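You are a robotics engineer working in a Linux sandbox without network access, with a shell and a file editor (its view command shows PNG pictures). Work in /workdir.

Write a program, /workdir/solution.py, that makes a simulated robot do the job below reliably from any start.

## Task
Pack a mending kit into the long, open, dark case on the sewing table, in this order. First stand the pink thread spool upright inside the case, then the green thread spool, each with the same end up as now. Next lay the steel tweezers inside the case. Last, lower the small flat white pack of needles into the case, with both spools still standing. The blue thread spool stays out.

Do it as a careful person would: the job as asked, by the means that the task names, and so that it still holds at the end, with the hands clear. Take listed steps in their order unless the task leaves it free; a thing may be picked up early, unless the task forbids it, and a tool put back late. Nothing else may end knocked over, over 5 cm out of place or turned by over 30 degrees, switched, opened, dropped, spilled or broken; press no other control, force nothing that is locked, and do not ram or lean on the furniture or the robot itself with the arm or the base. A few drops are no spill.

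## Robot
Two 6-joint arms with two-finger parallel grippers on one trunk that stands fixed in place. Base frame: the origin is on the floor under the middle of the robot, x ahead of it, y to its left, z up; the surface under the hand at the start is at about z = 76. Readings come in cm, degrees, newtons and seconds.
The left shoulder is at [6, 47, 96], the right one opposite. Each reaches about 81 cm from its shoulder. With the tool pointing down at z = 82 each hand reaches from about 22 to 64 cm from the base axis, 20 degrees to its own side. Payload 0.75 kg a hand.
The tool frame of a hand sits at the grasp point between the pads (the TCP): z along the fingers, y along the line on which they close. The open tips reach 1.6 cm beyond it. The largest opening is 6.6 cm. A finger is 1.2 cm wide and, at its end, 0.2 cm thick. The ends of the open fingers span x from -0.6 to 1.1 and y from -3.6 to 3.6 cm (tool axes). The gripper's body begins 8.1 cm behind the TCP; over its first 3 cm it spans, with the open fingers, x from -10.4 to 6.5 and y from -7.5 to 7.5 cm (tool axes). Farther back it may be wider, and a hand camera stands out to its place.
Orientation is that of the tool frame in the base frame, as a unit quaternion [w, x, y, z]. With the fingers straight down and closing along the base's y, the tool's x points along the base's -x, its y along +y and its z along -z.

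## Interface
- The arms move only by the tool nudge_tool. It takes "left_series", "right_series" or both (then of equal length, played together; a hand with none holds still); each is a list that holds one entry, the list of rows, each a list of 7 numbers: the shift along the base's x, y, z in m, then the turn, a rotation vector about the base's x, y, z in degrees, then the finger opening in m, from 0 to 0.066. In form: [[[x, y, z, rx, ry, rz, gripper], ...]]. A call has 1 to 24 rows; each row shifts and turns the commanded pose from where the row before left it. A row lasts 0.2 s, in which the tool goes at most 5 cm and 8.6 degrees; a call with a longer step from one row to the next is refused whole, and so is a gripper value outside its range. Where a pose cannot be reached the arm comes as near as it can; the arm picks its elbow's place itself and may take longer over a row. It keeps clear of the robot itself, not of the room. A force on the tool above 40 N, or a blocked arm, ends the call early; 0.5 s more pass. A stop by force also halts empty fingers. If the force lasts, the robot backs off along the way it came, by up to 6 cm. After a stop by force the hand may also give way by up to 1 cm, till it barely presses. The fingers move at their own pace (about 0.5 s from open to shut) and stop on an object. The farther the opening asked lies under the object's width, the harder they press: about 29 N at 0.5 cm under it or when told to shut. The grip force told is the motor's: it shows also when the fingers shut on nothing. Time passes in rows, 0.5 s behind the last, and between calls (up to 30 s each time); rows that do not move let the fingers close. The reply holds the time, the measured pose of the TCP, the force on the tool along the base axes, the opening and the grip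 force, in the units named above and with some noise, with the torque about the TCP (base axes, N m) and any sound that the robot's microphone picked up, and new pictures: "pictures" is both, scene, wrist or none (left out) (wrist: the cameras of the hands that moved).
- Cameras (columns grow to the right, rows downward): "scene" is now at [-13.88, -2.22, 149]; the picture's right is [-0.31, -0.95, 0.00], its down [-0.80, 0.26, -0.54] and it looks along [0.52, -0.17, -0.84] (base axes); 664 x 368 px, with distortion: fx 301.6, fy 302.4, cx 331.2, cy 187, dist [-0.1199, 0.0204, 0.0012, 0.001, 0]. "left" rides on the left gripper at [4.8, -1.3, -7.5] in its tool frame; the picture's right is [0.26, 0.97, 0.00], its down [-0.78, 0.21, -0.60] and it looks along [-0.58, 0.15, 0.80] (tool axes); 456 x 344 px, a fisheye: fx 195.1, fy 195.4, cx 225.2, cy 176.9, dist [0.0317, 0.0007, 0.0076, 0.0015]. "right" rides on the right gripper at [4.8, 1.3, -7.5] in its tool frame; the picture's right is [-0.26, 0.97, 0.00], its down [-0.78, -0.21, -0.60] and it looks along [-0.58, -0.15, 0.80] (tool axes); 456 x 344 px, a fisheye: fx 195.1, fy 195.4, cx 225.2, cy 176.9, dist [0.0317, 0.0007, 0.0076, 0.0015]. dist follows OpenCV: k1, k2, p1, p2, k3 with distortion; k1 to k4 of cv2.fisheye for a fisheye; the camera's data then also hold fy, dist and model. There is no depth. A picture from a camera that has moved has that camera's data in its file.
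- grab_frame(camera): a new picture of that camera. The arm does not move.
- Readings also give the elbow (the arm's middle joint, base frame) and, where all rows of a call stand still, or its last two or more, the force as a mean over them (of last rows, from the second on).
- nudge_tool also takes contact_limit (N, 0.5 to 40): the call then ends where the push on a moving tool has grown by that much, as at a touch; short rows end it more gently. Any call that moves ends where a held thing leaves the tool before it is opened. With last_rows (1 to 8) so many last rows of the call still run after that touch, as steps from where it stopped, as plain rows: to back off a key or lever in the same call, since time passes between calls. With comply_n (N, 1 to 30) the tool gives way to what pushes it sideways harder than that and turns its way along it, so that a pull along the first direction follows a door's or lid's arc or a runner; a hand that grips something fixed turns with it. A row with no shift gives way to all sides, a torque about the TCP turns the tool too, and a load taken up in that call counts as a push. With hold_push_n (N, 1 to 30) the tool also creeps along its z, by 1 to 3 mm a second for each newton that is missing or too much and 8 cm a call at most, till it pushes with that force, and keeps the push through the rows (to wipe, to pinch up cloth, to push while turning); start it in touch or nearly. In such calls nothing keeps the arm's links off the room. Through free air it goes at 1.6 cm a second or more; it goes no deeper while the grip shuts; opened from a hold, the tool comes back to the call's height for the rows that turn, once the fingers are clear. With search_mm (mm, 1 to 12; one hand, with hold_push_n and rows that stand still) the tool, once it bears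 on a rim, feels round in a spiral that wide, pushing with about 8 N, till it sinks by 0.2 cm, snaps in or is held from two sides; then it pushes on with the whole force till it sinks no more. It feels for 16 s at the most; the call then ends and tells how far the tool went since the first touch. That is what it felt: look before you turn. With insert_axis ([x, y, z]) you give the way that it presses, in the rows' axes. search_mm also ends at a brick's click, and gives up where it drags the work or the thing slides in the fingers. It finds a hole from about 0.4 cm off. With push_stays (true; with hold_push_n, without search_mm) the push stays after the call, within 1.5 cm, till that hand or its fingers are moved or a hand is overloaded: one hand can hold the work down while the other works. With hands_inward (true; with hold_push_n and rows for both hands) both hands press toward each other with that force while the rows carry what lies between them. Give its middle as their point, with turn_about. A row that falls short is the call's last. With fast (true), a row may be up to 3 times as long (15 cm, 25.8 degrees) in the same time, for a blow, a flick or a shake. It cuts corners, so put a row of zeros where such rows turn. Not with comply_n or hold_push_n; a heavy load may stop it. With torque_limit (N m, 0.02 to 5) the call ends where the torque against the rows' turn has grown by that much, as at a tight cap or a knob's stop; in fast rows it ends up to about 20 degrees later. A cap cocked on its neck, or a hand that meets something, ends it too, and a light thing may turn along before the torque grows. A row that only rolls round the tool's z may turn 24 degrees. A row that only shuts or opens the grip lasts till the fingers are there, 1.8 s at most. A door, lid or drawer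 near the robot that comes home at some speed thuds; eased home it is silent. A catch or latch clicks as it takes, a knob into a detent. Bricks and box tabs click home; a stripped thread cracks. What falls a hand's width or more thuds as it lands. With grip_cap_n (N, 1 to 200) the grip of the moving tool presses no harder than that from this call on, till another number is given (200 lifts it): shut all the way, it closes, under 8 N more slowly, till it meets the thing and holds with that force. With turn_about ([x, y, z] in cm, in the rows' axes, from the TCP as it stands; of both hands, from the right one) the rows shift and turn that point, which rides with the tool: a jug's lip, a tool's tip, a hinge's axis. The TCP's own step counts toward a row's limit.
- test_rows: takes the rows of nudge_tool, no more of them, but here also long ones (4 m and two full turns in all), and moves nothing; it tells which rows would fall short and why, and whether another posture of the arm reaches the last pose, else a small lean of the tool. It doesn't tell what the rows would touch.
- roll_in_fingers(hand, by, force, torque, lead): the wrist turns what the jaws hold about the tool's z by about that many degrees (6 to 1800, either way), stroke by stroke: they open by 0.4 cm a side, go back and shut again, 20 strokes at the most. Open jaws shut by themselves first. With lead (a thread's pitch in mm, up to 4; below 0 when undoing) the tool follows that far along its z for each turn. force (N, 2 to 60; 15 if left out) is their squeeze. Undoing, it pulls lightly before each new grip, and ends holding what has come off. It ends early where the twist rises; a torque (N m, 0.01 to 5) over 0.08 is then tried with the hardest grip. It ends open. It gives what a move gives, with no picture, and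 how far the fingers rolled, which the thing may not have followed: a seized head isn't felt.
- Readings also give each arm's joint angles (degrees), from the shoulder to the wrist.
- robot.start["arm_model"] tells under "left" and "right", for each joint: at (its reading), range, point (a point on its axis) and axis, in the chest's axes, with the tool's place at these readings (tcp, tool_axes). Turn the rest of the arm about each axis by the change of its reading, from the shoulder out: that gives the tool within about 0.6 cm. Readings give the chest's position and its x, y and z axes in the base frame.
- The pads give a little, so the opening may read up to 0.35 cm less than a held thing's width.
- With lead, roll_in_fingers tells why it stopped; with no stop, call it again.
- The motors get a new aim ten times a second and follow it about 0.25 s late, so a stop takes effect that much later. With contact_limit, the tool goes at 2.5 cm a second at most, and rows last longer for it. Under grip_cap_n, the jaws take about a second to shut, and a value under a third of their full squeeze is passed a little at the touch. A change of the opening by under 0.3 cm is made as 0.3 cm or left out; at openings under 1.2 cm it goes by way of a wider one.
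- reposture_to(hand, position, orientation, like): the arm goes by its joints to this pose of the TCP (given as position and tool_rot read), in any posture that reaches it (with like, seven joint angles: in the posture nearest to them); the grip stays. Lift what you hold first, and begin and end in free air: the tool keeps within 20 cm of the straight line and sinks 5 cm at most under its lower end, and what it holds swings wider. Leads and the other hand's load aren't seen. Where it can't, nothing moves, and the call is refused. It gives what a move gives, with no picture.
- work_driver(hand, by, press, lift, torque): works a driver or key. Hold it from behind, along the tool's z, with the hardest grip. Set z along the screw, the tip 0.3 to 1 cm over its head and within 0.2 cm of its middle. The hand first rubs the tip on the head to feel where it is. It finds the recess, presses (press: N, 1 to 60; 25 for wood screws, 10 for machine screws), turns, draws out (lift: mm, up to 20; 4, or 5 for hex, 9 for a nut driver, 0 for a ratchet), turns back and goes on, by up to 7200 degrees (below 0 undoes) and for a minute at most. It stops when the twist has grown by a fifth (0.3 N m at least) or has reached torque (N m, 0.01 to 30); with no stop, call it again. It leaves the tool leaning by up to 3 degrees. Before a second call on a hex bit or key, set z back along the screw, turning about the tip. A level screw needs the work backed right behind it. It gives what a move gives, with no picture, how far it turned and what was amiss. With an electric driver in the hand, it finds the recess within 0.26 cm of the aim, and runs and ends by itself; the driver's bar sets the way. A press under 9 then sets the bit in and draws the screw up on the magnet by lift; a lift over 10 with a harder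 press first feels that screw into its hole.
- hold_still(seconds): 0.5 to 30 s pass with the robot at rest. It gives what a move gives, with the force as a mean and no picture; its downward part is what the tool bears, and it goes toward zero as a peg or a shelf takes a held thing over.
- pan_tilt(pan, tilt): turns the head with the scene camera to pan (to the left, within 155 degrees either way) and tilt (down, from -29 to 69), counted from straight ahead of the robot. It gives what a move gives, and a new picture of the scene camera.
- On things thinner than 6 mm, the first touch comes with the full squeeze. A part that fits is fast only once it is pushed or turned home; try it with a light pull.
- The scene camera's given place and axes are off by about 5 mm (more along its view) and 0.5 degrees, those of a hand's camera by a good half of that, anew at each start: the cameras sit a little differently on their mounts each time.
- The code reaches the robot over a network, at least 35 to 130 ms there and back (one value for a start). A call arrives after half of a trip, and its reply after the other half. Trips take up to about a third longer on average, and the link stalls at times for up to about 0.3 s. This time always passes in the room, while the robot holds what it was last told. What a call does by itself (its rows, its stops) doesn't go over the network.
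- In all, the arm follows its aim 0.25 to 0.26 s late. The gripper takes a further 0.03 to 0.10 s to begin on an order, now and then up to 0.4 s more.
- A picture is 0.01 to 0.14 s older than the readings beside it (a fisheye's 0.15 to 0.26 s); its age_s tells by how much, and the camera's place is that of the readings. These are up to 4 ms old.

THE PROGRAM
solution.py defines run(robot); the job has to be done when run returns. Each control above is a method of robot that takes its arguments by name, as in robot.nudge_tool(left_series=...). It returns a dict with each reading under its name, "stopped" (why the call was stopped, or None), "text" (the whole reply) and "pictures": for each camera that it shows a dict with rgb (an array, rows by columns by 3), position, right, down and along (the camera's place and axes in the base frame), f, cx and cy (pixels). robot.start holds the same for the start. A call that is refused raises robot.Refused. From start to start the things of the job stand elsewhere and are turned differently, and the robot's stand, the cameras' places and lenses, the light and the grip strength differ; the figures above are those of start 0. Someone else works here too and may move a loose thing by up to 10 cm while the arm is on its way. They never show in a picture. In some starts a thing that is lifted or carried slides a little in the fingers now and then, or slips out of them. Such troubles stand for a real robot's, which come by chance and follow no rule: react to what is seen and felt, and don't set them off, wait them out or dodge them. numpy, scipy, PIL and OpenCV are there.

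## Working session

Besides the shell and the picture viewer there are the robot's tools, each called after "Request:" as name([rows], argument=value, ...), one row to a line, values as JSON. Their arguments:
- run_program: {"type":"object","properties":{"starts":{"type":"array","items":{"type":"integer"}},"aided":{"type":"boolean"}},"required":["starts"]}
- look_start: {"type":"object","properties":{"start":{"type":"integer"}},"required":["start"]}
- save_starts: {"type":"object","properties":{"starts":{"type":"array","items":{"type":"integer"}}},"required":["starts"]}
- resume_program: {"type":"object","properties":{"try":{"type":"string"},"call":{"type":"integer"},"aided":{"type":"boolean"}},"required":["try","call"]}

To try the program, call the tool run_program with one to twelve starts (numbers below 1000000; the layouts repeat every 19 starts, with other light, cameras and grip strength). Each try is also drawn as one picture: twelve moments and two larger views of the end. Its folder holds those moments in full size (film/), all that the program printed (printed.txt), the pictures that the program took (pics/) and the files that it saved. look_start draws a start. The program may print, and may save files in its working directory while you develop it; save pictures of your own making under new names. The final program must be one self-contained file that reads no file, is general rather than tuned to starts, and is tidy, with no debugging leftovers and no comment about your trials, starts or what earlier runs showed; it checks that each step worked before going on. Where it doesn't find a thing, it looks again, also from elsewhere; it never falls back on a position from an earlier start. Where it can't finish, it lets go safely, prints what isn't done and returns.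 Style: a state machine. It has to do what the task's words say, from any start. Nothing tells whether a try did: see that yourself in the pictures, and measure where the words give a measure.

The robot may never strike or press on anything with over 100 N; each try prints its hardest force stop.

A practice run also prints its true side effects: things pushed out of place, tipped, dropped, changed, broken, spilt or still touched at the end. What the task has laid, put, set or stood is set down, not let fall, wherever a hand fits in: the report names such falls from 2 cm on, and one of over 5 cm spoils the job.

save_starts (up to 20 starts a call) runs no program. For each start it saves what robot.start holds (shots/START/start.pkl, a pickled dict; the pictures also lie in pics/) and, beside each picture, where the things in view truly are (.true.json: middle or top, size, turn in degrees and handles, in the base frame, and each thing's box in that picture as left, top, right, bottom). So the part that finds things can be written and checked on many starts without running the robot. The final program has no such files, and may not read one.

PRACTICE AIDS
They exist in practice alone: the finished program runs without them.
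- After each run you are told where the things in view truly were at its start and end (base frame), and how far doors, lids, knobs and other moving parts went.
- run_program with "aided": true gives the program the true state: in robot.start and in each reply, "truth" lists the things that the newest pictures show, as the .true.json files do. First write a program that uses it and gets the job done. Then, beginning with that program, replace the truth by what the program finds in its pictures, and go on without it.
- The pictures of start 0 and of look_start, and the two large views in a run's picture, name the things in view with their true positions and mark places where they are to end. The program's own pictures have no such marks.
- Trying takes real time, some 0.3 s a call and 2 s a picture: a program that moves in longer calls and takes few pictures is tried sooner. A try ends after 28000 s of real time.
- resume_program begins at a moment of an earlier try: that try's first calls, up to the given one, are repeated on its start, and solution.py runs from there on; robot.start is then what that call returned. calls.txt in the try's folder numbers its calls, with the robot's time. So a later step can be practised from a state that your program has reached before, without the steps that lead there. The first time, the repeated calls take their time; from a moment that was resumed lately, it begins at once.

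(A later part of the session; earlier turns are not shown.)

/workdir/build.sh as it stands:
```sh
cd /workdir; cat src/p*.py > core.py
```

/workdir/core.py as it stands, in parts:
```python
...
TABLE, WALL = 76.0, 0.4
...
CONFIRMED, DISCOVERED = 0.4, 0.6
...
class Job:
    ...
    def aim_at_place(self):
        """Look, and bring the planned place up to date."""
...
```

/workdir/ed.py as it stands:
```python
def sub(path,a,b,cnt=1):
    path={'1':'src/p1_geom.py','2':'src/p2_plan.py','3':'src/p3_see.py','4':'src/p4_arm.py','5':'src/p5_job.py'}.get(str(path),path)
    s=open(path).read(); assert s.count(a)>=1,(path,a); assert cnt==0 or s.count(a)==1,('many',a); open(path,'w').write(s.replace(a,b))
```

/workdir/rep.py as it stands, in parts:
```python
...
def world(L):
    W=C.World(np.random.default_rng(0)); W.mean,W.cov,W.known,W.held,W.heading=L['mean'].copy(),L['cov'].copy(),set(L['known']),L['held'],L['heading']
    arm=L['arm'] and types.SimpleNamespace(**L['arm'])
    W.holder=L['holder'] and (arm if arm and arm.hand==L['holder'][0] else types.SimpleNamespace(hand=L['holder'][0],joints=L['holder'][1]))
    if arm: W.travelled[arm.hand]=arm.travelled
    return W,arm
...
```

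```bash
cd /workdir && python rep.py 011_start19
```

```text
  5 #0 surv s
  6 #1 surv s |cas n1.00 (0.8 1.0 0) |gre n1.00 (0.4 0.9) |blu n1.00 |pin n1.00 (0.8 1.1) |pac n1.00 (0.5 1.0 -1) |twe n0.84 (0.8 1.4 180)
  0 #2 surv r |blu 59% 0.77 |twe 100% 0.56/0.61 (0.8 0.9 180)
  0 #3 surv l tweezers MOVED [ -0.1  -0.6 179.6]
  6 plan pink left pick [ 35.3  19.1  76.  240.   -5.    0.    0.    0.    0.    0. ] place [36.  -1.2 76.4 99.7 -5.   0.   0.   0.   0.   0. ] 10s
 10 #4 appr l |pin 100% 0.99 (0.2 -0.3)
 12 #5 desc l |pin 100% 0.11/0.96 (0.1 -0.2) pink MOVED [-3.7 -5.5 -4.8]
 12 SETBACK in descend the pink spool is not where it was
 16 #6 insp l |cas 56% 0.69 (0.3 -0.4 -0) |pin 100% 1.00 (0.2 -0.2)
 16 plan pink left pick [ 31.4  12.9  76.  300.  -15.    0.    0.    0.    0.    0. ] place [ 33.1   2.8  76.4 274.4 -15.    0.    0.    0.    0.    0. ] 10s
 19 #7 appr l |pin 100% 1.00 (0.1 -0.1)
 21 #8 desc l |pin 100% 1.00 (0.2 -0.2)
 26 opening 2.24
 28 #9 carr l |cas 56% 0.76 (0.4 -0.2 -0) |gre 75% 0.70/0.71 (-0.2 -0.4) |pin 100% 1.00 HELD[ -0.6   3.4 -15.7] d[ 0.2 -0.3  0.2] t4/3
 31 #10 lowe l |pin 100% 1.00 HELD[ -0.6   3.4 -17. ] d[ 0.2 -0.3  0. ] t2/1
 31 place [ 33.3   2.7  76.4 275.4 -17.    0.    0.    0.    0.    0. ]
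 39 #11 insp l |gre 100% 0.82/0.83 (-0.1 -0.5) |blu 71% 0.69/0.69 (-0.2 -0.5) |pin 100% 1.00 (0.3 -0.3)
 40 plan green right pick [ 40.4 -26.4  76.   15.   10.    0.    0.    0.    0.    0. ] place [ 35.1  -1.   76.4 281.7  10.    0.    0.    0.    0.    0. ] 5s
 43 #12 appr r |gre 100% 0.98 (0.0 -0.3) |blu 86% 0.99 (-0.1 -0.3)
 45 #13 desc r |gre 100% 1.00 (0.0 -0.3) |blu 58% 0.81 (-0.3 -0.4)
 50 opening 2.23
 52 #14 carr r |cas 34% 0.57 (0.6 -0.3 1) |gre 100% 0.99 HELD[ 0.8  3.3  7.6] d[ 0.3 -0.1  0.1] t2/3
 55 #15 lowe r |gre 100% 0.97 HELD[ 0.6  3.3  5.7] d[ 0.3 -0.2  0.1] t1/3
 55 place [ 35.2  -0.6  76.4 282.2   5.7   0.    0.    0.    0.    0. ]
 64 #16 insp r |gre 100% 0.95 (0.2 -0.1) |blu 100% 0.54/0.55 |pin 100% 1.00 (0.4 -0.2)
 65 plan tweezers left pick [  25.6   20.5   76.   252.6    0.     0.     0.     0.     0.     0. ] place [41.7  2.4 76.4  0.2  0.   0.7 -0.2  0.   0.   0. ] 4s
 68 #17 appr l |twe 100% 0.97 (0.2 -0.2 0)
 70 #18 desc l |twe 100% 0.85/0.86 (0.2 -0.2 0)
 75 opening 0.8
 77 #19 carr l
 77 SETBACK in carry the case is not where it was
 79 #20 insp l
 81 #21 sear l |cas 28% 0.46 (0.5 -0.1 1) |blu 29% 0.57 (-0.2 -0.3)
 81 replan tweezers left pick [  25.5   20.4   76.   253.3    0.     0.     0.     0.     0.     0. ] place [ 43.3   2.8  76.4 190.5   0.1  -2.2   0.5   0.    0.    0. ] 3s
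 84 #22 carr l
 84 SETBACK in carry the case is not where it was
 86 #23 insp l |blu 100% 0.74/0.76 (-0.1 -0.3)
 88 #24 sear l |cas 31% 0.55 (0.3 -0.2 1)
 88 replan tweezers left pick [  25.5   20.4   76.   253.3    0.     0.     0.     0.     0.     0. ] place [ 43.1   2.8  76.4  10.2   0.1   2.3   1.1   0.    0.    0. ] 3s
 91 #25 carr l
 91 SETBACK in carry the case is not where it was
 93 #26 insp l
 95 #27 sear l |cas 34% 0.44/0.54 (0.3 -0.1 1)
 95 replan tweezers left pick [  25.5   20.4   76.   253.3    0.     0.     0.     0.     0.     0. ] place [ 43.4   2.8  76.4 190.9   0.1  -3.   -0.5   0.    0.    0. ] 3s
 98 #28 carr l
 98 SETBACK in carry the case is not where it was
100 #29 insp l
102 #30 sear l |cas 25% 0.51 (0.3 -0.2 0)
102 replan tweezers left pick [  25.5   20.4   76.   253.3    0.     0.     0.     0.     0.     0. ] place [ 43.    2.6  76.4   6.5   0.1   2.6   0.3   0.    0.    0. ] 2s
104 #31 carr l |cas 25% 0.44 (0.2 -0.1 0)
108 #32 lowe l
108 place [ 42.9   2.7  76.4   6.4   0.1   2.7   0.2   0.    0.    0. ]
117 #33 insp l |gre 50% 0.79 (0.3 -0.0) |twe 100% 0.99 (0.0 -0.1 0)
119 #34 sear l |pin 100% 1.00 (0.1 -0.1)
120 plan pack right pick [ 23.3 -14.9  76.   96.3   5.    0.    0.    0.    0.    0. ] place [26.9 -1.2 76.4 99.4  5.  -4.1  2.4  0.   0.   0. ] 3s
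123 #35 appr r |pac 100% 0.91 (0.1 -0.2 -1)
125 #36 desc r |pac 100% 0.99 (0.1 -0.1 -1)
130 opening 2.9
132 #37 carr r |cas 53% 0.53/0.56 (0.4 -0.0 0) |pac 100% 1.00 HELD[ 0.6  1.6  3.4] d[ 0.1 -0.2  0.3] t4/5
136 #38 lowe r |pac 100% 1.00 HELD[ 0.4  1.7  5.9] d[ 0.1  0.1  0.2] t7/6
136 place [27.  -1.1 76.4 99.7  5.9 -4.3  2.3  0.   0.   0. ]
144 #39 insp r |gre 100% 0.95 (0.1 -0.1) |pin 60% 0.87 (0.2 0.0) |pac 100% 1.00 (0.2 -0.0 -0) |twe 78% 0.59/0.79 (-3.3 -0.4 -179) tweezers MOVED [ -3.1  -0.5 179. ]
```

```bash
cd /workdir && python rep.py show 3 011_start19:19,22,32,33,39,37
```

```text
(no output)
```

View /workdir/v/a.png

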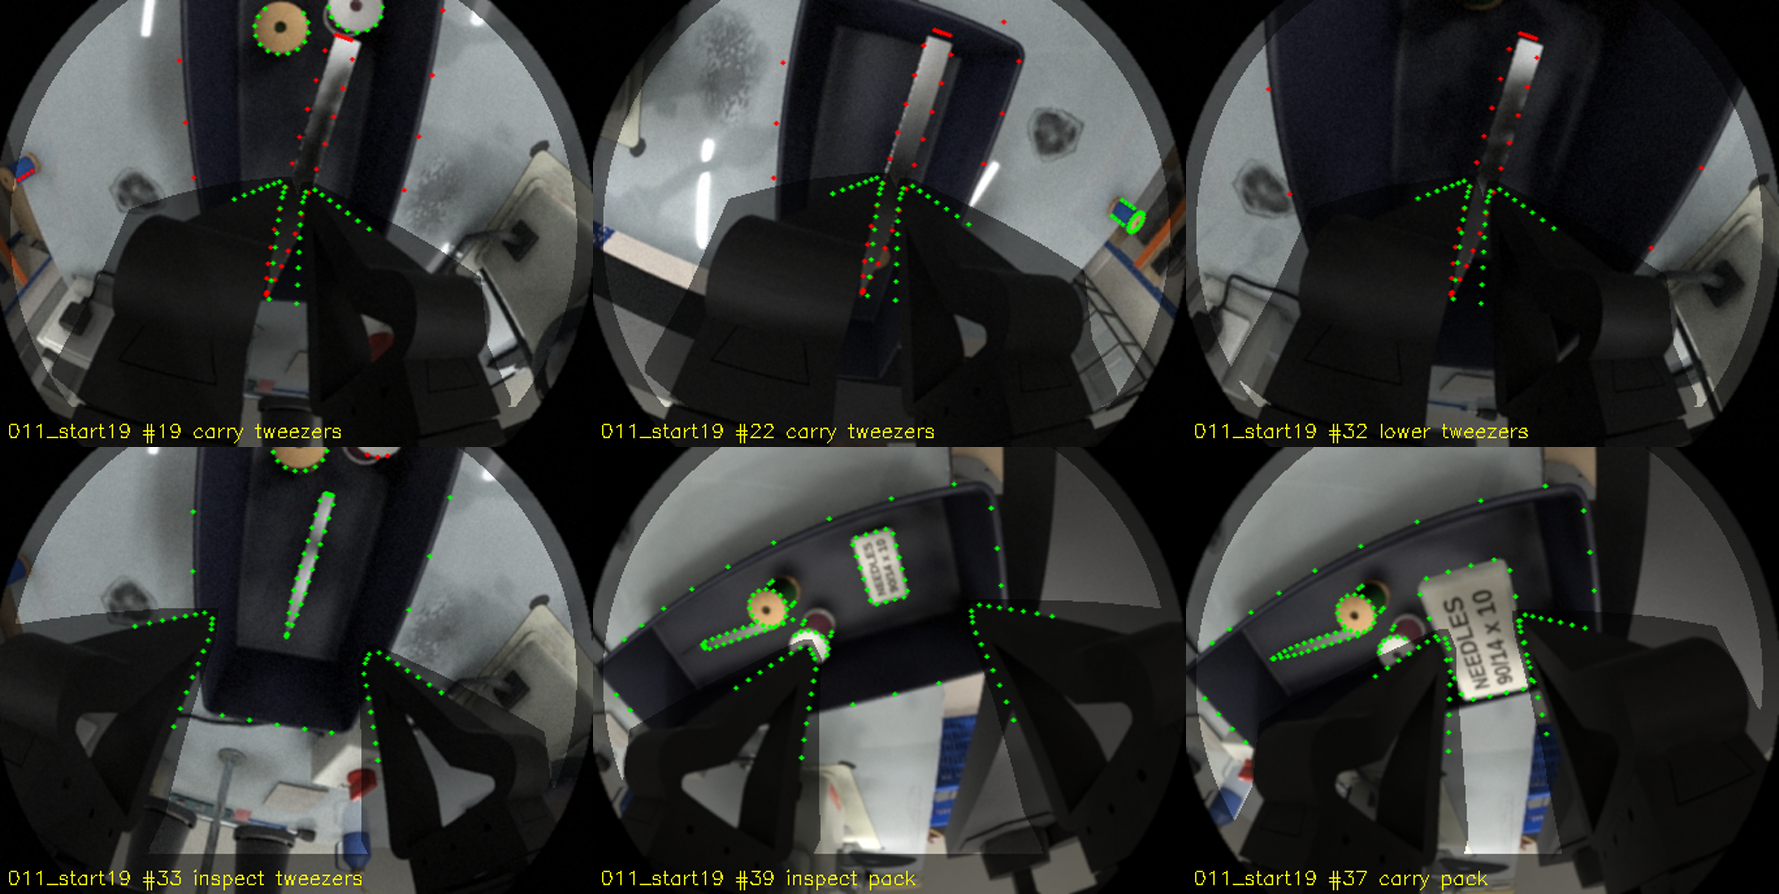

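```bash
cd /workdir && python - <<'E'
from ed import sub
sub(3,"np.linspace(-14, 14, 11)","np.linspace(-14, 14, 17)")
sub(3,"np.linspace(-3.9, 3.9, 5)","np.linspace(-3.9, 3.9, 7)")
sub(3,'''        if share < 0.25:
            return None
''','''        if share < (0.1 if name == 'case' else 0.25):
            return None
''')
sub(3,'''        if quality < 0.85 and name != 'machine' and (share > (0.45 if wanted else 0.7) or name == 'case'):''',
'''        if quality < 0.85 and name != 'machine' and share > (0.45 if wanted or name == 'case' else 0.7):''')
sub(3,'''        if far_score > max(DISCOVERED, quality + 0.12):
            return far
        return near if near_score > CONFIRMED else None
''','''        if far_score > max(DISCOVERED, quality + 0.12 + 0.8 * (1 - share) * (name == 'tweezers')):
            return far
        if (quality - 0.1 if name == 'case' else near_score) > CONFIRMED:
            return near
        if quality < CONFIRMED and (name == 'case' or share > 0.9):
            self.missed.add(name)
        return None
''')
sub(3,"        self.known = set()\n","        self.known = set()\n        self.missed = set()     # what the last picture should have shown, and did not\n")
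sub(3,"        state, seen = self.mean.copy(), []\n","        state, seen, self.missed = self.mean.copy(), [], set()\n")
sub(5,"        if self.place[Z] > TABLE:\n            self.doubted.add('case')\n        self.aim_at_place()","        self.aim_at_place()")
sub(5,"        if self.doubted or np.linalg.norm(hold[:2] - self.place[:2]) > 2:","        if in_case and 'case' in self.world.missed or np.linalg.norm(hold[:2] - self.place[:2]) > 2:")
E
sh build.sh
```

```text
(no output)
```

Request:
run_program(starts=[2,5,8,10,11,13], aided=true)

```text
start 2: the program ran to its end; ended at 286 s after 147 calls; force stops 0; side effects: none; picture: runs/012_start2/film.png
truly, at the start (base frame, cm): thread spool middle [53.7, 74.7, 78.1], turned 48.0 degrees; eyelet case top [73.3, 60.5, 76.4], turned -32.0 degrees; thread spool middle [68.4, 33.7, 78.1], turned -97.0 degrees; tweezers middle [44.5, 56.9, 76.4], turned -29.0 degrees; black case of eyelet boxes middle [73.3, 60.5, 80.3], turned -32.0 degrees; sealed pack of machine needles middle [59.6, 47.9, 76.4], turned -105.0 degrees; pre-tension nut middle [16.8, 98.1, 98.0], turned to 135.0 degrees (shut 0.0, open 270.0); winder latch middle [35.0, 89.9, 100.3], turned to 0.0 degrees (shut 0.0, open 48.0); winder spindle middle [33.6, 93.7, 99.6], turned to 0.0 degrees (shut 0.0, open 360.0); stitch length dial middle [29.8, 84.6, 89.2], turned to 90.0 degrees (shut 0.0, open 180.0); seam key middle [41.1, 87.0, 102.5], slid to -0.0 (shut 0.0, open 0.3); foot pressure screw middle [20.2, 106.8, 101.9], turned to 135.0 degrees (shut 0.0, open 270.0); tack key middle [43.8, 84.3, 102.5], slid to -0.0 (shut 0.0, open 0.3); reverse lever middle [35.6, 77.7, 89.2], turned to -0.0 degrees (shut 0.0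, open 22.0); tension nut middle [17.3, 98.7, 87.7], turned to 135.0 degrees (shut 0.0, open 270.0); lamp key middle [46.5, 81.6, 102.5], slid to -0.0 (shut 0.0, open 0.3)
truly, at the end (base frame, cm): eyelet case top [73.5, 60.6, 76.4], turned -33.0 degrees; thread spool middle [71.9, 65.0, 78.5], turned -12.0 degrees; tweezers middle [44.5, 56.9, 76.4], turned -29.0 degrees; black case of eyelet boxes middle [73.5, 60.6, 80.3], turned -33.0 degrees; sealed pack of machine needles middle [59.6, 47.9, 76.4], turned -105.0 degrees; winder latch middle [35.0, 89.9, 100.3], turned to 0.0 degrees (shut 0.0, open 48.0); reverse lever middle [35.6, 77.7, 89.2], turned to -0.0 degrees (shut 0.0, open 22.0)
truly, parts that move: pre-tension nut turns from 0 (shut) to 270 (open) degrees: 135 at the start, 135 to 135 on the way, 135 at the end; winder latch turns from 0 (shut) to 48 (open) degrees: 0 at the start, 0 to 0 on the way, 0 at the end; winder spindle turns from 0 (shut) to 360 (open) degrees: 0 at the start, 0 to 0 on the way, 0 at the end; stitch length dial turns from 0 (shut) to 180 (open) degrees: 90 at the start, 90 to 90 on the way, 90 at the end; seam key slides from 0 (shut) to 3 (open) mm: -0 at the start, -0 to -0 on the way, -0 at the end; foot pressure screw turns from 0 (shut) to 270 (open) degrees: 135 at the start, 135 to 135 on the way, 135 at the end; tack key slides from 0 (shut) to 3 (open) mm: -0 at the start, -0 to -0 on the way, -0 at the end; reverse lever turns from 0 (shut) to 22 (open) degrees: -0 at the start, -0 to -0 on the way, -0 at the end
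Setback: the pink spool is not where it was
Setback: no way to grip the pink spool
Setback: no way to grip the pink spool
Setback: no way to grip the pink spool
Setback: no way to grip the pink spool
Setback: no way to grip the pink spool
Setback: no way to grip the pink spool
Setback: no way to grip the pink spool
Setback: no way to grip the pink spool
Setback: no way to grip the pink spool
Setback: the pink spool is not where it was
Setback: no way to grip the tweezers
Setback: the tweezers is not where it was
Setback: the tweezers is not where it was
Setback: the tweezers is not where it was
Not packed, or not seen to be: tweezers, needle pack

start 5: the program ran to its end; ended at 320 s after 171 calls; force stops 1, the hardest at 40 N; side effects: none; picture: runs/012_start5/film.png
truly, at the start (base frame, cm): thread spool middle [47.9, 23.0, 78.1], turned -164.0 degrees; thread spool middle [42.5, -12.8, 78.1], turned 162.0 degrees; tweezers middle [33.0, 18.5, 76.4], turned 6.0 degrees; black case of eyelet boxes middle [53.2, 0.0, 80.3], turned -90.0 degrees; sealed pack of machine needles middle [42.7, 5.1, 76.4], turned -129.0 degrees; handwheel middle [48.0, 27.3, 93.5], turned to 0.0 degrees (shut 0.0, open 360.0); lamp key middle [50.6, 34.8, 102.5], slid to -0.0 (shut 0.0, open 0.3); tack key middle [50.6, 38.7, 102.5], slid to -0.0 (shut 0.0, open 0.3); reverse lever middle [40.1, 39.7, 89.2], turned to -0.0 degrees (shut 0.0, open 22.0); winder latch middle [48.3, 48.8, 100.3], turned to 0.0 degrees (shut 0.0, open 48.0); stitch length dial middle [40.9, 48.8, 89.2], turned to 90.0 degrees (shut 0.0, open 180.0); main switch middle [64.5, 22.0, 82.6], turned to 180.0 degrees (shut 0.0, open 180.0); winder spindle middle [50.0, 52.5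, 99.6], turned to 0.0 degrees (shut 0.0, open 360.0); thread spool middle [57.2, -23.0, 78.1], turned -90.0 degrees; table drawer middle [43.6, -6.0, 66.3], slid to 0.0 (shut 0.0, open 25.0)
truly, at the end (base frame, cm): thread spool middle [55.9, 2.5, 78.5], turned 161.0 degrees; eyelet case top [53.2, 0.0, 76.4], turned -90.0 degrees; thread spool middle [55.6, -4.1, 78.5], turned -129.0 degrees; tweezers middle [52.8, -8.4, 76.8], turned -86.0 degrees; black case of eyelet boxes middle [53.2, 0.0, 80.3], turned -90.0 degrees; sealed pack of machine needles middle [53.2, 8.5, 76.8], turned -94.0 degrees; winder latch middle [48.3, 48.8, 100.3], turned to 0.0 degrees (shut 0.0, open 48.0); pre-tension nut middle [41.3, 67.5, 98.0], turned to 135.0 degrees (shut 0.0, open 270.0); winder spindle middle [50.0, 52.5, 99.6], turned to 0.0 degrees (shut 0.0, open 360.0); seam key middle [50.6, 42.5, 102.5], slid to -0.0 (shut 0.0, open 0.3); stitch length dial middle [40.9, 48.8, 89.2], turned to 90.0 degrees (shut 0.0, open 180.0); tack key middle [50.6, 38.7, 102.5], slid to -0.0 (shut 0.0, open 0.3); reverse lever middle [40.1, 39.7, 89.2], turned to -0.0 degrees (shut 0.0, open 22.0); lamp key middle [50.6, 34.8, 102.5], slid to -0.0 (shut 0.0, open 0.3); foot pressure screw middle [49.8, 71.3, 101.9], turned to 135.0 degrees (shut 0.0, open 270.0); handwheel middle [48.0, 27.3, 93.5], turned to 0.0 degrees (shut 0.0, open 360.0)
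truly, parts that move: handwheel turns from 0 (shut) to 360 (open) degrees: 0 at the start, 0 to 0 on the way, 0 at the end; lamp key slides from 0 (shut) to 3 (open) mm: -0 at the start, -0 to -0 on the way, -0 at the end; tack key slides from 0 (shut) to 3 (open) mm: -0 at the start, -0 to -0 on the way, -0 at the end; reverse lever turns from 0 (shut) to 22 (open) degrees: -0 at the start, -0 to -0 on the way, -0 at the end; winder latch turns from 0 (shut) to 48 (open) degrees: 0 at the start, 0 to 0 on the way, 0 at the end; stitch length dial turns from 0 (shut) to 180 (open) degrees: 90 at the start, 90 to 90 on the way, 90 at the end; main switch turns from 0 (shut) to 180 (open) degrees: 180 at the start, 180 to 180 on the way, 180 at the end; winder spindle turns from 0 (shut) to 360 (open) degrees: 0 at the start, 0 to 0 on the way, 0 at the end
Setback: the left arm was stopped: stopped in row 1 (left hand): the force on the tool passed its limit at 40 N (the readings are from after the stop); the commanded pose is now the measured one
The kit is packed.

start 8: the program ran to its end; ended at 273 s after 129 calls; force stops 0; side effects: none; picture: runs/012_start8/film.png
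truly, at the start (base frame, cm): thread spool middle [36.5, 13.0, 78.1], turned -161.0 degrees; thread spool middle [30.4, -10.8, 78.1], turned 107.0 degrees; tweezers middle [38.6, 25.4, 76.4], turned -79.0 degrees; black case of eyelet boxes middle [54.2, 1.3, 80.3], turned -86.0 degrees; sealed pack of machine needles middle [28.9, 5.3, 76.4], turned -176.0 degrees; handwheel middle [48.0, 27.3, 93.5], turned to 0.0 degrees (shut 0.0, open 360.0); lamp key middle [50.6, 34.8, 102.5], slid to -0.0 (shut 0.0, open 0.3); tack key middle [50.6, 38.7, 102.5], slid to -0.0 (shut 0.0, open 0.3); reverse lever middle [40.1, 39.7, 89.2], turned to -0.0 degrees (shut 0.0, open 22.0); seam key middle [50.6, 42.5, 102.5], slid to -0.0 (shut 0.0, open 0.3); winder latch middle [48.3, 48.8, 100.3], turned to 0.0 degrees (shut 0.0, open 48.0); stitch length dial middle [40.9, 48.8, 89.2], turned to 90.0 degrees (shut 0.0, open 180.0); winder spindle middle [50.0, 52.5, 99.6], turned to 0.0 degrees (shut 0.0, open 360.0); thread spool middle [55.9, -23.0, 78.1], turned -90.0 degrees; table drawer middle [43.6, -6.0, 66.3], slid to 0.0 (shut 0.0, open 25.0); main switch middle [64.5, 22.0, 82.6], turned to 180.0 degrees (shut 0.0, open 180.0)
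truly, at the end (base frame, cm): thread spool middle [55.9, 6.0, 78.5], turned 56.0 degrees; thread spool middle [57.0, -3.5, 78.5], turned -130.0 degrees; black case of eyelet boxes middle [54.2, 1.3, 80.3], turned -86.0 degrees; sealed pack of machine needles middle [54.4, -8.0, 76.8], turned 97.0 degrees; winder latch middle [48.3, 48.8, 100.3], turned to 0.0 degrees (shut 0.0, open 48.0); winder spindle middle [50.0, 52.5, 99.6], turned to 0.0 degrees (shut 0.0, open 360.0); seam key middle [50.6, 42.5, 102.5], slid to -0.0 (shut 0.0, open 0.3); stitch length dial middle [40.9, 48.8, 89.2], turned to 90.0 degrees (shut 0.0, open 180.0); tack key middle [50.6, 38.7, 102.5], slid to -0.0 (shut 0.0, open 0.3); reverse lever middle [40.1, 39.7, 89.2], turned to -0.0 degrees (shut 0.0, open 22.0); lamp key middle [50.6, 34.8, 102.5], slid to -0.0 (shut 0.0, open 0.3); foot pressure screw middle [49.8, 71.3, 101.9], turned to 135.0 degrees (shut 0.0, open 270.0); handwheel middle [48.0, 27.3, 93.5], turned to 0.0 degrees (shut 0.0, open 360.0)
truly, parts that move: handwheel turns from 0 (shut) to 360 (open) degrees: 0 at the start, 0 to 0 on the way, 0 at the end; lamp key slides from 0 (shut) to 3 (open) mm: -0 at the start, -0 to -0 on the way, -0 at the end; tack key slides from 0 (shut) to 3 (open) mm: -0 at the start, -0 to -0 on the way, -0 at the end; reverse lever turns from 0 (shut) to 22 (open) degrees: -0 at the start, -0 to -0 on the way, -0 at the end; seam key slides from 0 (shut) to 3 (open) mm: -0 at the start, -0 to -0 on the way, -0 at the end; winder latch turns from 0 (shut) to 48 (open) degrees: 0 at the start, 0 to 0 on the way, 0 at the end; stitch length dial turns from 0 (shut) to 180 (open) degrees: 90 at the start, 90 to 90 on the way, 90 at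 the end; winder spindle turns from 0 (shut) to 360 (open) degrees: 0 at the start, 0 to 0 on the way, 0 at the end
Setback: the green spool is not where it was
The kit is packed.

start 10: the program ran to its end; ended at 258 s after 135 calls; force stops 0; side effects: none; picture: runs/012_start10/film.png
truly, at the start (base frame, cm): thread spool middle [41.3, 6.6, 78.1], turned -25.0 degrees; thread spool middle [37.2, -25.6, 78.1], turned -146.0 degrees; tweezers middle [30.0, 0.9, 76.4], turned -120.0 degrees; black case of eyelet boxes middle [52.8, -0.9, 80.3], turned -85.0 degrees; sealed pack of machine needles middle [29.7, -24.9, 76.4], turned -164.0 degrees; handwheel middle [48.0, 17.3, 93.5], turned to 0.0 degrees (shut 0.0, open 360.0); lamp key middle [50.6, 24.8, 102.5], slid to -0.0 (shut 0.0, open 0.3); reverse lever middle [40.1, 29.7, 89.2], turned to -0.0 degrees (shut 0.0, open 22.0); tack key middle [50.6, 28.6, 102.5], slid to -0.0 (shut 0.0, open 0.3); winder latch middle [48.3, 38.8, 100.3], turned to 0.0 degrees (shut 0.0, open 48.0); stitch length dial middle [40.9, 38.8, 89.2], turned to 90.0 degrees (shut 0.0, open 180.0); main switch middle [64.5, 12.0, 82.6], turned to 180.0 degrees (shut 0.0, open 180.0); thread cone middle [76.5, 4.5, 92.9], turned -90.0 degrees
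truly, at the end (base frame, cm): thread spool middle [53.8, 7.0, 78.5], turned -59.0 degrees; eyelet case top [52.8, -0.9, 76.4], turned -85.0 degrees; thread spool middle [55.2, -4.6, 78.5], turned 28.0 degrees; tweezers middle [53.8, -9.2, 76.8], turned 107.0 degrees; black case of eyelet boxes middle [52.8, -0.9, 80.3], turned -85.0 degrees; pre-tension nut middle [41.3, 57.5, 98.0], turned to 135.0 degrees (shut 0.0, open 270.0); foot pressure screw middle [49.8, 61.3, 101.9], turned to 135.0 degrees (shut 0.0, open 270.0); winder latch middle [48.3, 38.8, 100.3], turned to 0.0 degrees (shut 0.0, open 48.0); winder spindle middle [50.0, 42.5, 99.6], turned to 0.0 degrees (shut 0.0, open 360.0); stitch length dial middle [40.9, 38.8, 89.2], turned to 90.0 degrees (shut 0.0, open 180.0); seam key middle [50.6, 32.5, 102.5], slid to -0.0 (shut 0.0, open 0.3); tack key middle [50.6, 28.6, 102.5], slid to -0.0 (shut 0.0, open 0.3); reverse lever middle [40.1, 29.7, 89.2], turned to -0.0 degrees (shut 0.0, open 22.0); lamp key middle [50.6, 24.8, 102.5], slid to -0.0 (shut 0.0, open 0.3)
truly, parts that move: handwheel turns from 0 (shut) to 360 (open) degrees: 0 at the start, 0 to 0 on the way, 0 at the end; lamp key slides from 0 (shut) to 3 (open) mm: -0 at the start, -0 to -0 on the way, -0 at the end; reverse lever turns from 0 (shut) to 22 (open) degrees: -0 at the start, -0 to -0 on the way, -0 at the end; tack key slides from 0 (shut) to 3 (open) mm: -0 at the start, -0 to -0 on the way, -0 at the end; winder latch turns from 0 (shut) to 48 (open) degrees: 0 at the start, 0 to 0 on the way, 0 at the end; stitch length dial turns from 0 (shut) to 180 (open) degrees: 90 at the start, 90 to 90 on the way, 90 at the end; main switch turns from 0 (shut) to 180 (open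) degrees: 180 at the start, 180 to 180 on the way, 180 at the end; pre-tension nut turns from 0 (shut) to 270 (open) degrees: 135 at the start, 135 to 135 on the way, 135 at the end
Setback: the tweezers is not where it was
The kit is packed.

start 11: the program ran to its end; ended at 302 s after 148 calls; force stops 0; side effects: none; picture: runs/012_start11/film.png
truly, at the start (base frame, cm): thread spool middle [46.0, 16.4, 78.1], turned 131.0 degrees; thread spool middle [29.9, -24.7, 78.1], turned 56.0 degrees; tweezers middle [27.0, 15.3, 76.4], turned 133.0 degrees; black case of eyelet boxes middle [51.5, -5.9, 80.3], turned -86.0 degrees; sealed pack of machine needles middle [36.7, -15.4, 76.4], turned 16.0 degrees; handwheel middle [43.0, 22.3, 93.5], turned to 0.0 degrees (shut 0.0, open 360.0); lamp key middle [45.6, 29.8, 102.5], slid to -0.0 (shut 0.0, open 0.3); tack key middle [45.6, 33.7, 102.5], slid to -0.0 (shut 0.0, open 0.3); reverse lever middle [35.1, 34.7, 89.2], turned to -0.0 degrees (shut 0.0, open 22.0); seam key middle [45.6, 37.5, 102.5], slid to -0.0 (shut 0.0, open 0.3); thread spool middle [55.0, -30.0, 78.1], turned -90.0 degrees; main switch middle [59.5, 17.0, 82.6], turned to 180.0 degrees (shut 0.0, open 180.0); winder latch middle [43.3, 43.8, 100.3], turned to 0.0 degrees (shut 0.0, open 48.0); stitch length dial middle [35.9, 43.8, 89.2], turned to 90.0 degrees (shut 0.0, open 180.0); switch box plug middle [68.7, -21.0, 84.0], turned -90.0 degrees; winder spindle middle [45.0, 47.5, 99.6], turned to 0.0 degrees (shut 0.0, open 360.0)
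truly, at the end (base frame, cm): thread spool middle [50.2, -14.5, 78.5], turned -51.0 degrees; eyelet case top [51.5, -5.9, 76.4], turned -86.0 degrees; thread spool middle [54.2, -14.5, 78.5], turned -170.0 degrees; tweezers middle [50.8, 2.3, 76.8], turned -87.0 degrees; black case of eyelet boxes middle [51.5, -5.9, 80.3], turned -86.0 degrees; sealed pack of machine needles middle [52.0, -7.4, 76.8], turned 92.0 degrees; pre-tension nut middle [36.3, 62.5, 98.0], turned to 135.0 degrees (shut 0.0, open 270.0); winder latch middle [43.3, 43.8, 100.3], turned to 0.0 degrees (shut 0.0, open 48.0); winder spindle middle [45.0, 47.5, 99.6], turned to 0.0 degrees (shut 0.0, open 360.0); seam key middle [45.6, 37.5, 102.5], slid to -0.0 (shut 0.0, open 0.3); foot pressure screw middle [44.8, 66.3, 101.9], turned to 135.0 degrees (shut 0.0, open 270.0); stitch length dial middle [35.9, 43.8, 89.2], turned to 90.0 degrees (shut 0.0, open 180.0); tack key middle [45.6, 33.7, 102.5], slid to -0.0 (shut 0.0, open 0.3); reverse lever middle [35.1, 34.7, 89.2], turned to -0.0 degrees (shut 0.0, open 22.0); lamp key middle [45.6, 29.8, 102.5], slid to -0.0 (shut 0.0, open 0.3); handwheel middle [43.0, 22.3, 93.5], turned to 0.0 degrees (shut 0.0, open 360.0)
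truly, parts that move: handwheel turns from 0 (shut) to 360 (open) degrees: 0 at the start, 0 to 0 on the way, 0 at the end; lamp key slides from 0 (shut) to 3 (open) mm: -0 at the start, -0 to -0 on the way, -0 at the end; tack key slides from 0 (shut) to 3 (open) mm: -0 at the start, -0 to -0 on the way, -0 at the end; reverse lever turns from 0 (shut) to 22 (open) degrees: -0 at the start, -0 to -0 on the way, -0 at the end; seam key slides from 0 (shut) to 3 (open) mm: -0 at the start, -0 to -0 on the way, -0 at the end; main switch turns from 0 (shut) to 180 (open) degrees: 180 at the start, 180 to 180 on the way, 180 at the end; winder latch turns from 0 (shut) to 48 (open) degrees: 0 at the start, 0 to 0 on the way, 0 at the end; stitch length dial turns from 0 (shut) to 180 (open) degrees: 90 at the start, 90 to 90 on the way, 90 at the end
The kit is packed.

start 13: the program ran to its end; ended at 270 s after 135 calls; force stops 0; side effects: none; picture: runs/012_start13/film.png
truly, at the start (base frame, cm): thread spool middle [42.4, 23.4, 78.1], turned -143.0 degrees; thread spool middle [34.5, -18.0, 78.1], turned -82.0 degrees; tweezers middle [34.1, 22.7, 76.4], turned -58.0 degrees; black case of eyelet boxes middle [47.0, 4.1, 80.3], turned 91.0 degrees; sealed pack of machine needles middle [32.8, 7.1, 76.4], turned -177.0 degrees; handwheel middle [43.0, 27.3, 93.5], turned to 0.0 degrees (shut 0.0, open 360.0); lamp key middle [45.6, 34.8, 102.5], slid to -0.0 (shut 0.0, open 0.3); tack key middle [45.6, 38.7, 102.5], slid to -0.0 (shut 0.0, open 0.3); reverse lever middle [35.1, 39.7, 89.2], turned to -0.0 degrees (shut 0.0, open 22.0); seam key middle [45.6, 42.5, 102.5], slid to -0.0 (shut 0.0, open 0.3); winder latch middle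 [43.3, 48.8, 100.3], turned to 0.0 degrees (shut 0.0, open 48.0); stitch length dial middle [35.9, 48.8, 89.2], turned to 90.0 degrees (shut 0.0, open 180.0); main switch middle [59.5, 22.0, 82.6], turned to 180.0 degrees (shut 0.0, open 180.0); winder spindle middle [45.0, 52.5, 99.6], turned to 0.0 degrees (shut 0.0, open 360.0); thread spool middle [50.3, -23.0, 78.1], turned -90.0 degrees; thread cone middle [71.5, 14.5, 92.9], turned -90.0 degrees
truly, at the end (base frame, cm): thread spool middle [44.3, 12.3, 78.5], turned -74.0 degrees; eyelet case top [47.0, 4.1, 76.4], turned 91.0 degrees; thread spool middle [49.1, 0.4, 78.5], turned 46.0 degrees; tweezers middle [47.2, 8.2, 76.8], turned -92.0 degrees; black case of eyelet boxes middle [47.0, 4.1, 80.3], turned 91.0 degrees; sealed pack of machine needles middle [46.2, -5.3, 76.8], turned 91.0 degrees; winder latch middle [43.3, 48.8, 100.3], turned to 0.0 degrees (shut 0.0, open 48.0); winder spindle middle [45.0, 52.5, 99.6], turned to 0.0 degrees (shut 0.0, open 360.0); seam key middle [45.6, 42.5, 102.5], slid to -0.0 (shut 0.0, open 0.3); tack key middle [45.6, 38.7, 102.5], slid to -0.0 (shut 0.0, open 0.3); stitch length dial middle [35.9, 48.8, 89.2], turned to 90.0 degrees (shut 0.0, open 180.0); lamp key middle [45.6, 34.8, 102.5], slid to -0.0 (shut 0.0, open 0.3); reverse lever middle [35.1, 39.7, 89.2], turned to -0.0 degrees (shut 0.0, open 22.0); handwheel middle [43.0, 27.3, 93.5], turned to 0.0 degrees (shut 0.0, open 360.0)
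truly, parts that move: handwheel turns from 0 (shut) to 360 (open) degrees: 0 at the start, 0 to 0 on the way, 0 at the end; lamp key slides from 0 (shut) to 3 (open) mm: -0 at the start, -0 to -0 on the way, -0 at the end; tack key slides from 0 (shut) to 3 (open) mm: -0 at the start, -0 to -0 on the way, -0 at the end; reverse lever turns from 0 (shut) to 22 (open) degrees: -0 at the start, -0 to -0 on the way, -0 at the end; seam key slides from 0 (shut) to 3 (open) mm: -0 at the start, -0 to -0 on the way, -0 at the end; winder latch turns from 0 (shut) to 48 (open) degrees: 0 at the start, 0 to 0 on the way, 0 at the end; stitch length dial turns from 0 (shut) to 180 (open) degrees: 90 at the start, 90 to 90 on the way, 90 at the end; main switch turns from 0 (shut) to 180 (open) degrees: 180 at the start, 180 to 180 on the way, 180 at the end
Setback: the tweezers is not where it was
The kit is packed.
```

```bash
cd /workdir
python rep.py 012_start2
```

```text
  5 #0 surv s
  6 #1 surv s |cas n1.00 (0.3 0.9 0) |gre n0.89 (0.0 0.7) |blu n0.58 X |pin n0.96 (-0.3 0.6) |pac n0.96 (0.3 0.8 1) |twe n0.63 (48.3 -7.1 -173)
  0 #2 surv r |blu n0.00 X
  0 #3 surv l |blu n0.22 X
  6 plan pink left pick [ 53.4  75.3  76.  292.3 -45.    0.   22.5   1.3  -1.1  -0.6] place [ 45.6  61.8  76.  345.  -45.    0.    0.    0.    0.    0. ] 5s
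 10 #4 appr l |pin 73% 0.55/0.56 (-0.7 0.2)
 12 #5 desc l |pin 82% 0.55/0.73 (2.0 2.6) pink MOVED [ 3.1  2.9 -6.3]
 12 SETBACK in descend the pink spool is not where it was
 16 #6 insp l |cas 21% 0.42 (0.5 -0.0 -3) |pin 58% 0.80 (1.3 1.8)
 16 SETBACK in plan no way to grip the pink spool
 20 #7 insp l |cas 23% 0.43 (0.6 -0.1 -3) |pin 58% 0.84 (1.1 1.4)
 20 SETBACK in plan no way to grip the pink spool
 24 #8 insp l |cas 23% 0.43 (0.7 -0.2 -3) |pin 67% 0.86 (1.1 1.2)
 24 SETBACK in plan no way to grip the pink spool
 28 #9 insp l |cas 21% 0.42 (0.8 -0.3 -3) |pin 62% 0.84 (1.1 1.0)
 28 SETBACK in plan no way to grip the pink spool
 32 #10 insp l |cas 21% 0.42 (0.8 -0.4 -3) |pin 62% 0.88 (1.0 0.8)
 32 SETBACK in plan no way to grip the pink spool
 36 #11 insp l |cas 21% 0.41 (0.9 -0.4 -3) |pin 58% 0.83 (1.0 0.7)
 36 SETBACK in plan no way to grip the pink spool
 40 #12 insp l |cas 21% 0.42 (0.9 -0.5 -3) |pin 67% 0.86 (1.1 0.6)
 40 SETBACK in plan no way to grip the pink spool
 44 #13 insp l |cas 21% 0.43 (0.9 -0.5 -3) |pin 67% 0.87 (1.0 0.5)
 44 SETBACK in plan no way to grip the pink spool
 48 #14 insp l |cas 21% 0.42 (0.9 -0.5 -3) |pin 67% 0.87 (1.0 0.5)
 48 SETBACK in plan no way to grip the pink spool
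 52 #15 insp l |cas 21% 0.42 (0.9 -0.5 -3) |pin 58% 0.85 (1.0 0.5)
 52 plan pink left pick [54.7 75.2 76.  44.6 60.   0.  22.9  1.1 -0.1 -0.6] place [  48.2   63.2   76.   120.    60.     0.     0.     0.     0.     0. ] 6s
 57 #16 appr l |pin 100% 0.68/0.74 (0.8 0.5)
 59 #17 desc l
 59 SETBACK in descend the pink spool is not where it was
 63 #18 insp l |cas 17% 0.37 (0.8 -0.4 -2) |pin 100% 0.94 (0.8 0.4)
 63 plan pink left pick [ 54.5  75.1  76.  344.8 -20.    0.   18.7   1.2  -0.1  -3. ] place [ 67.2  66.7  76.4 239.3 -20.    0.    0.    0.    0.    0. ] 4s
 68 #19 appr l |pin 100% 0.99 (0.5 0.1)
 70 #20 desc l |pin 90% 0.95 (0.4 0.2)
 75 opening 2.38
 77 #21 carr l |pin 100% 0.99 HELD[ -1.    4.2 -21.8] d[ 0.6 -0.7 -0.3] t4/9
 84 #22 lowe l |pin 100% 1.00 HELD[ -1.1   4.2 -23. ] d[ 0.7 -0.7 -0.5] t1/12
 84 place [ 66.6  66.7  76.4 239.8 -23.    0.    0.    0.    0.    0. ]
 92 #23 insp l |pin 100% 0.99 (0.6 -0.8)
 92 plan green left pick [ 68.1  32.6  76.  135.  -30.    0.    0.    0.    0.    0. ] place [ 72.6  63.7  76.4 218.8 -30.    0.    0.    0.    0.    0. ] 2s
 96 #24 appr l |gre 100% 0.99 (0.0 -0.9)
 98 #25 desc l |gre 100% 1.00 (-0.0 -0.9)
103 opening 2.3
106 #26 carr l |gre 100% 1.00 HELD[ -1.    3.3 -29.9] d[ 0.5 -1.1 -0.3] t4/4
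109 #27 lowe l |gre 100% 0.99 HELD[ -1.    3.2 -29.5] d[ 0.3 -1.1 -0.1] t1/0
109 place [ 72.4  63.9  76.4 219.9 -29.5   0.    0.    0.    0.    0. ]
117 #28 insp l |gre 100% 1.00 (0.3 -0.9)
119 #29 sear l |pin 100% 1.00 (0.5 -0.9)
119 SETBACK in plan no way to grip the tweezers
121 #30 insp l |cas 27% 0.50 (0.4 -1.1 -1)
123 #31 sear l |twe n0.83 (10.8 -20.0 163)
123 plan tweezers left pick [  55.3   36.9   76.   313.9   10.     0.     0.     0.     0.     0. ] place [  70.4   60.8   76.4  323.2   10.    22.1    2.1    0.     0.     0. ] 2s
126 #32 appr l |twe 100% 0.56/0.67 (12.6 -22.6 166) tweezers MOVED [ 1.9 -2.7  3.9]
126 SETBACK in approach the tweezers is not where it was
130 #33 insp l |cas 27% 0.48 (0.4 -1.0 -1) |twe 100% 0.49/0.44 (12.9 -22.8 -12) tweezers MOVED [   0.     0.   179.9]
130 plan tweezers left pick [  57.4   34.1   76.   318.6   45.     0.     0.     0.     0.     0. ] place [ 69.7  61.6  76.8 331.9  45.  -16.8  -2.2  -0.    0.    0. ] 2s
133 #34 appr l |twe 59% 0.24/0.53 X
133 SETBACK in approach the tweezers is not where it was
137 #35 insp l |cas 25% 0.46 (0.4 -1.0 -1) |twe 59% 0.29/0.53 X
140 #36 sear l |twe 100% 0.68/0.74 (13.2 -22.9 -13)
140 plan tweezers left pick [ 57.7  34.   76.  137.9 -35.    0.    0.    0.    0.    0. ] place [ 68.7  62.   76.6 146.1 -35.   11.7  -0.4   0.    0.    0. ] 2s
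143 #37 appr l |twe 38% 0.30 X
143 SETBACK in approach the tweezers is not where it was
```

```bash
cd /workdir && python rep.py show 3 012_start2:3,4,5,6,17,19,22,32,36 && cp v/a.png v/b.png && python rep.py show 1 012_start2:1
```

```text
(no output)
```

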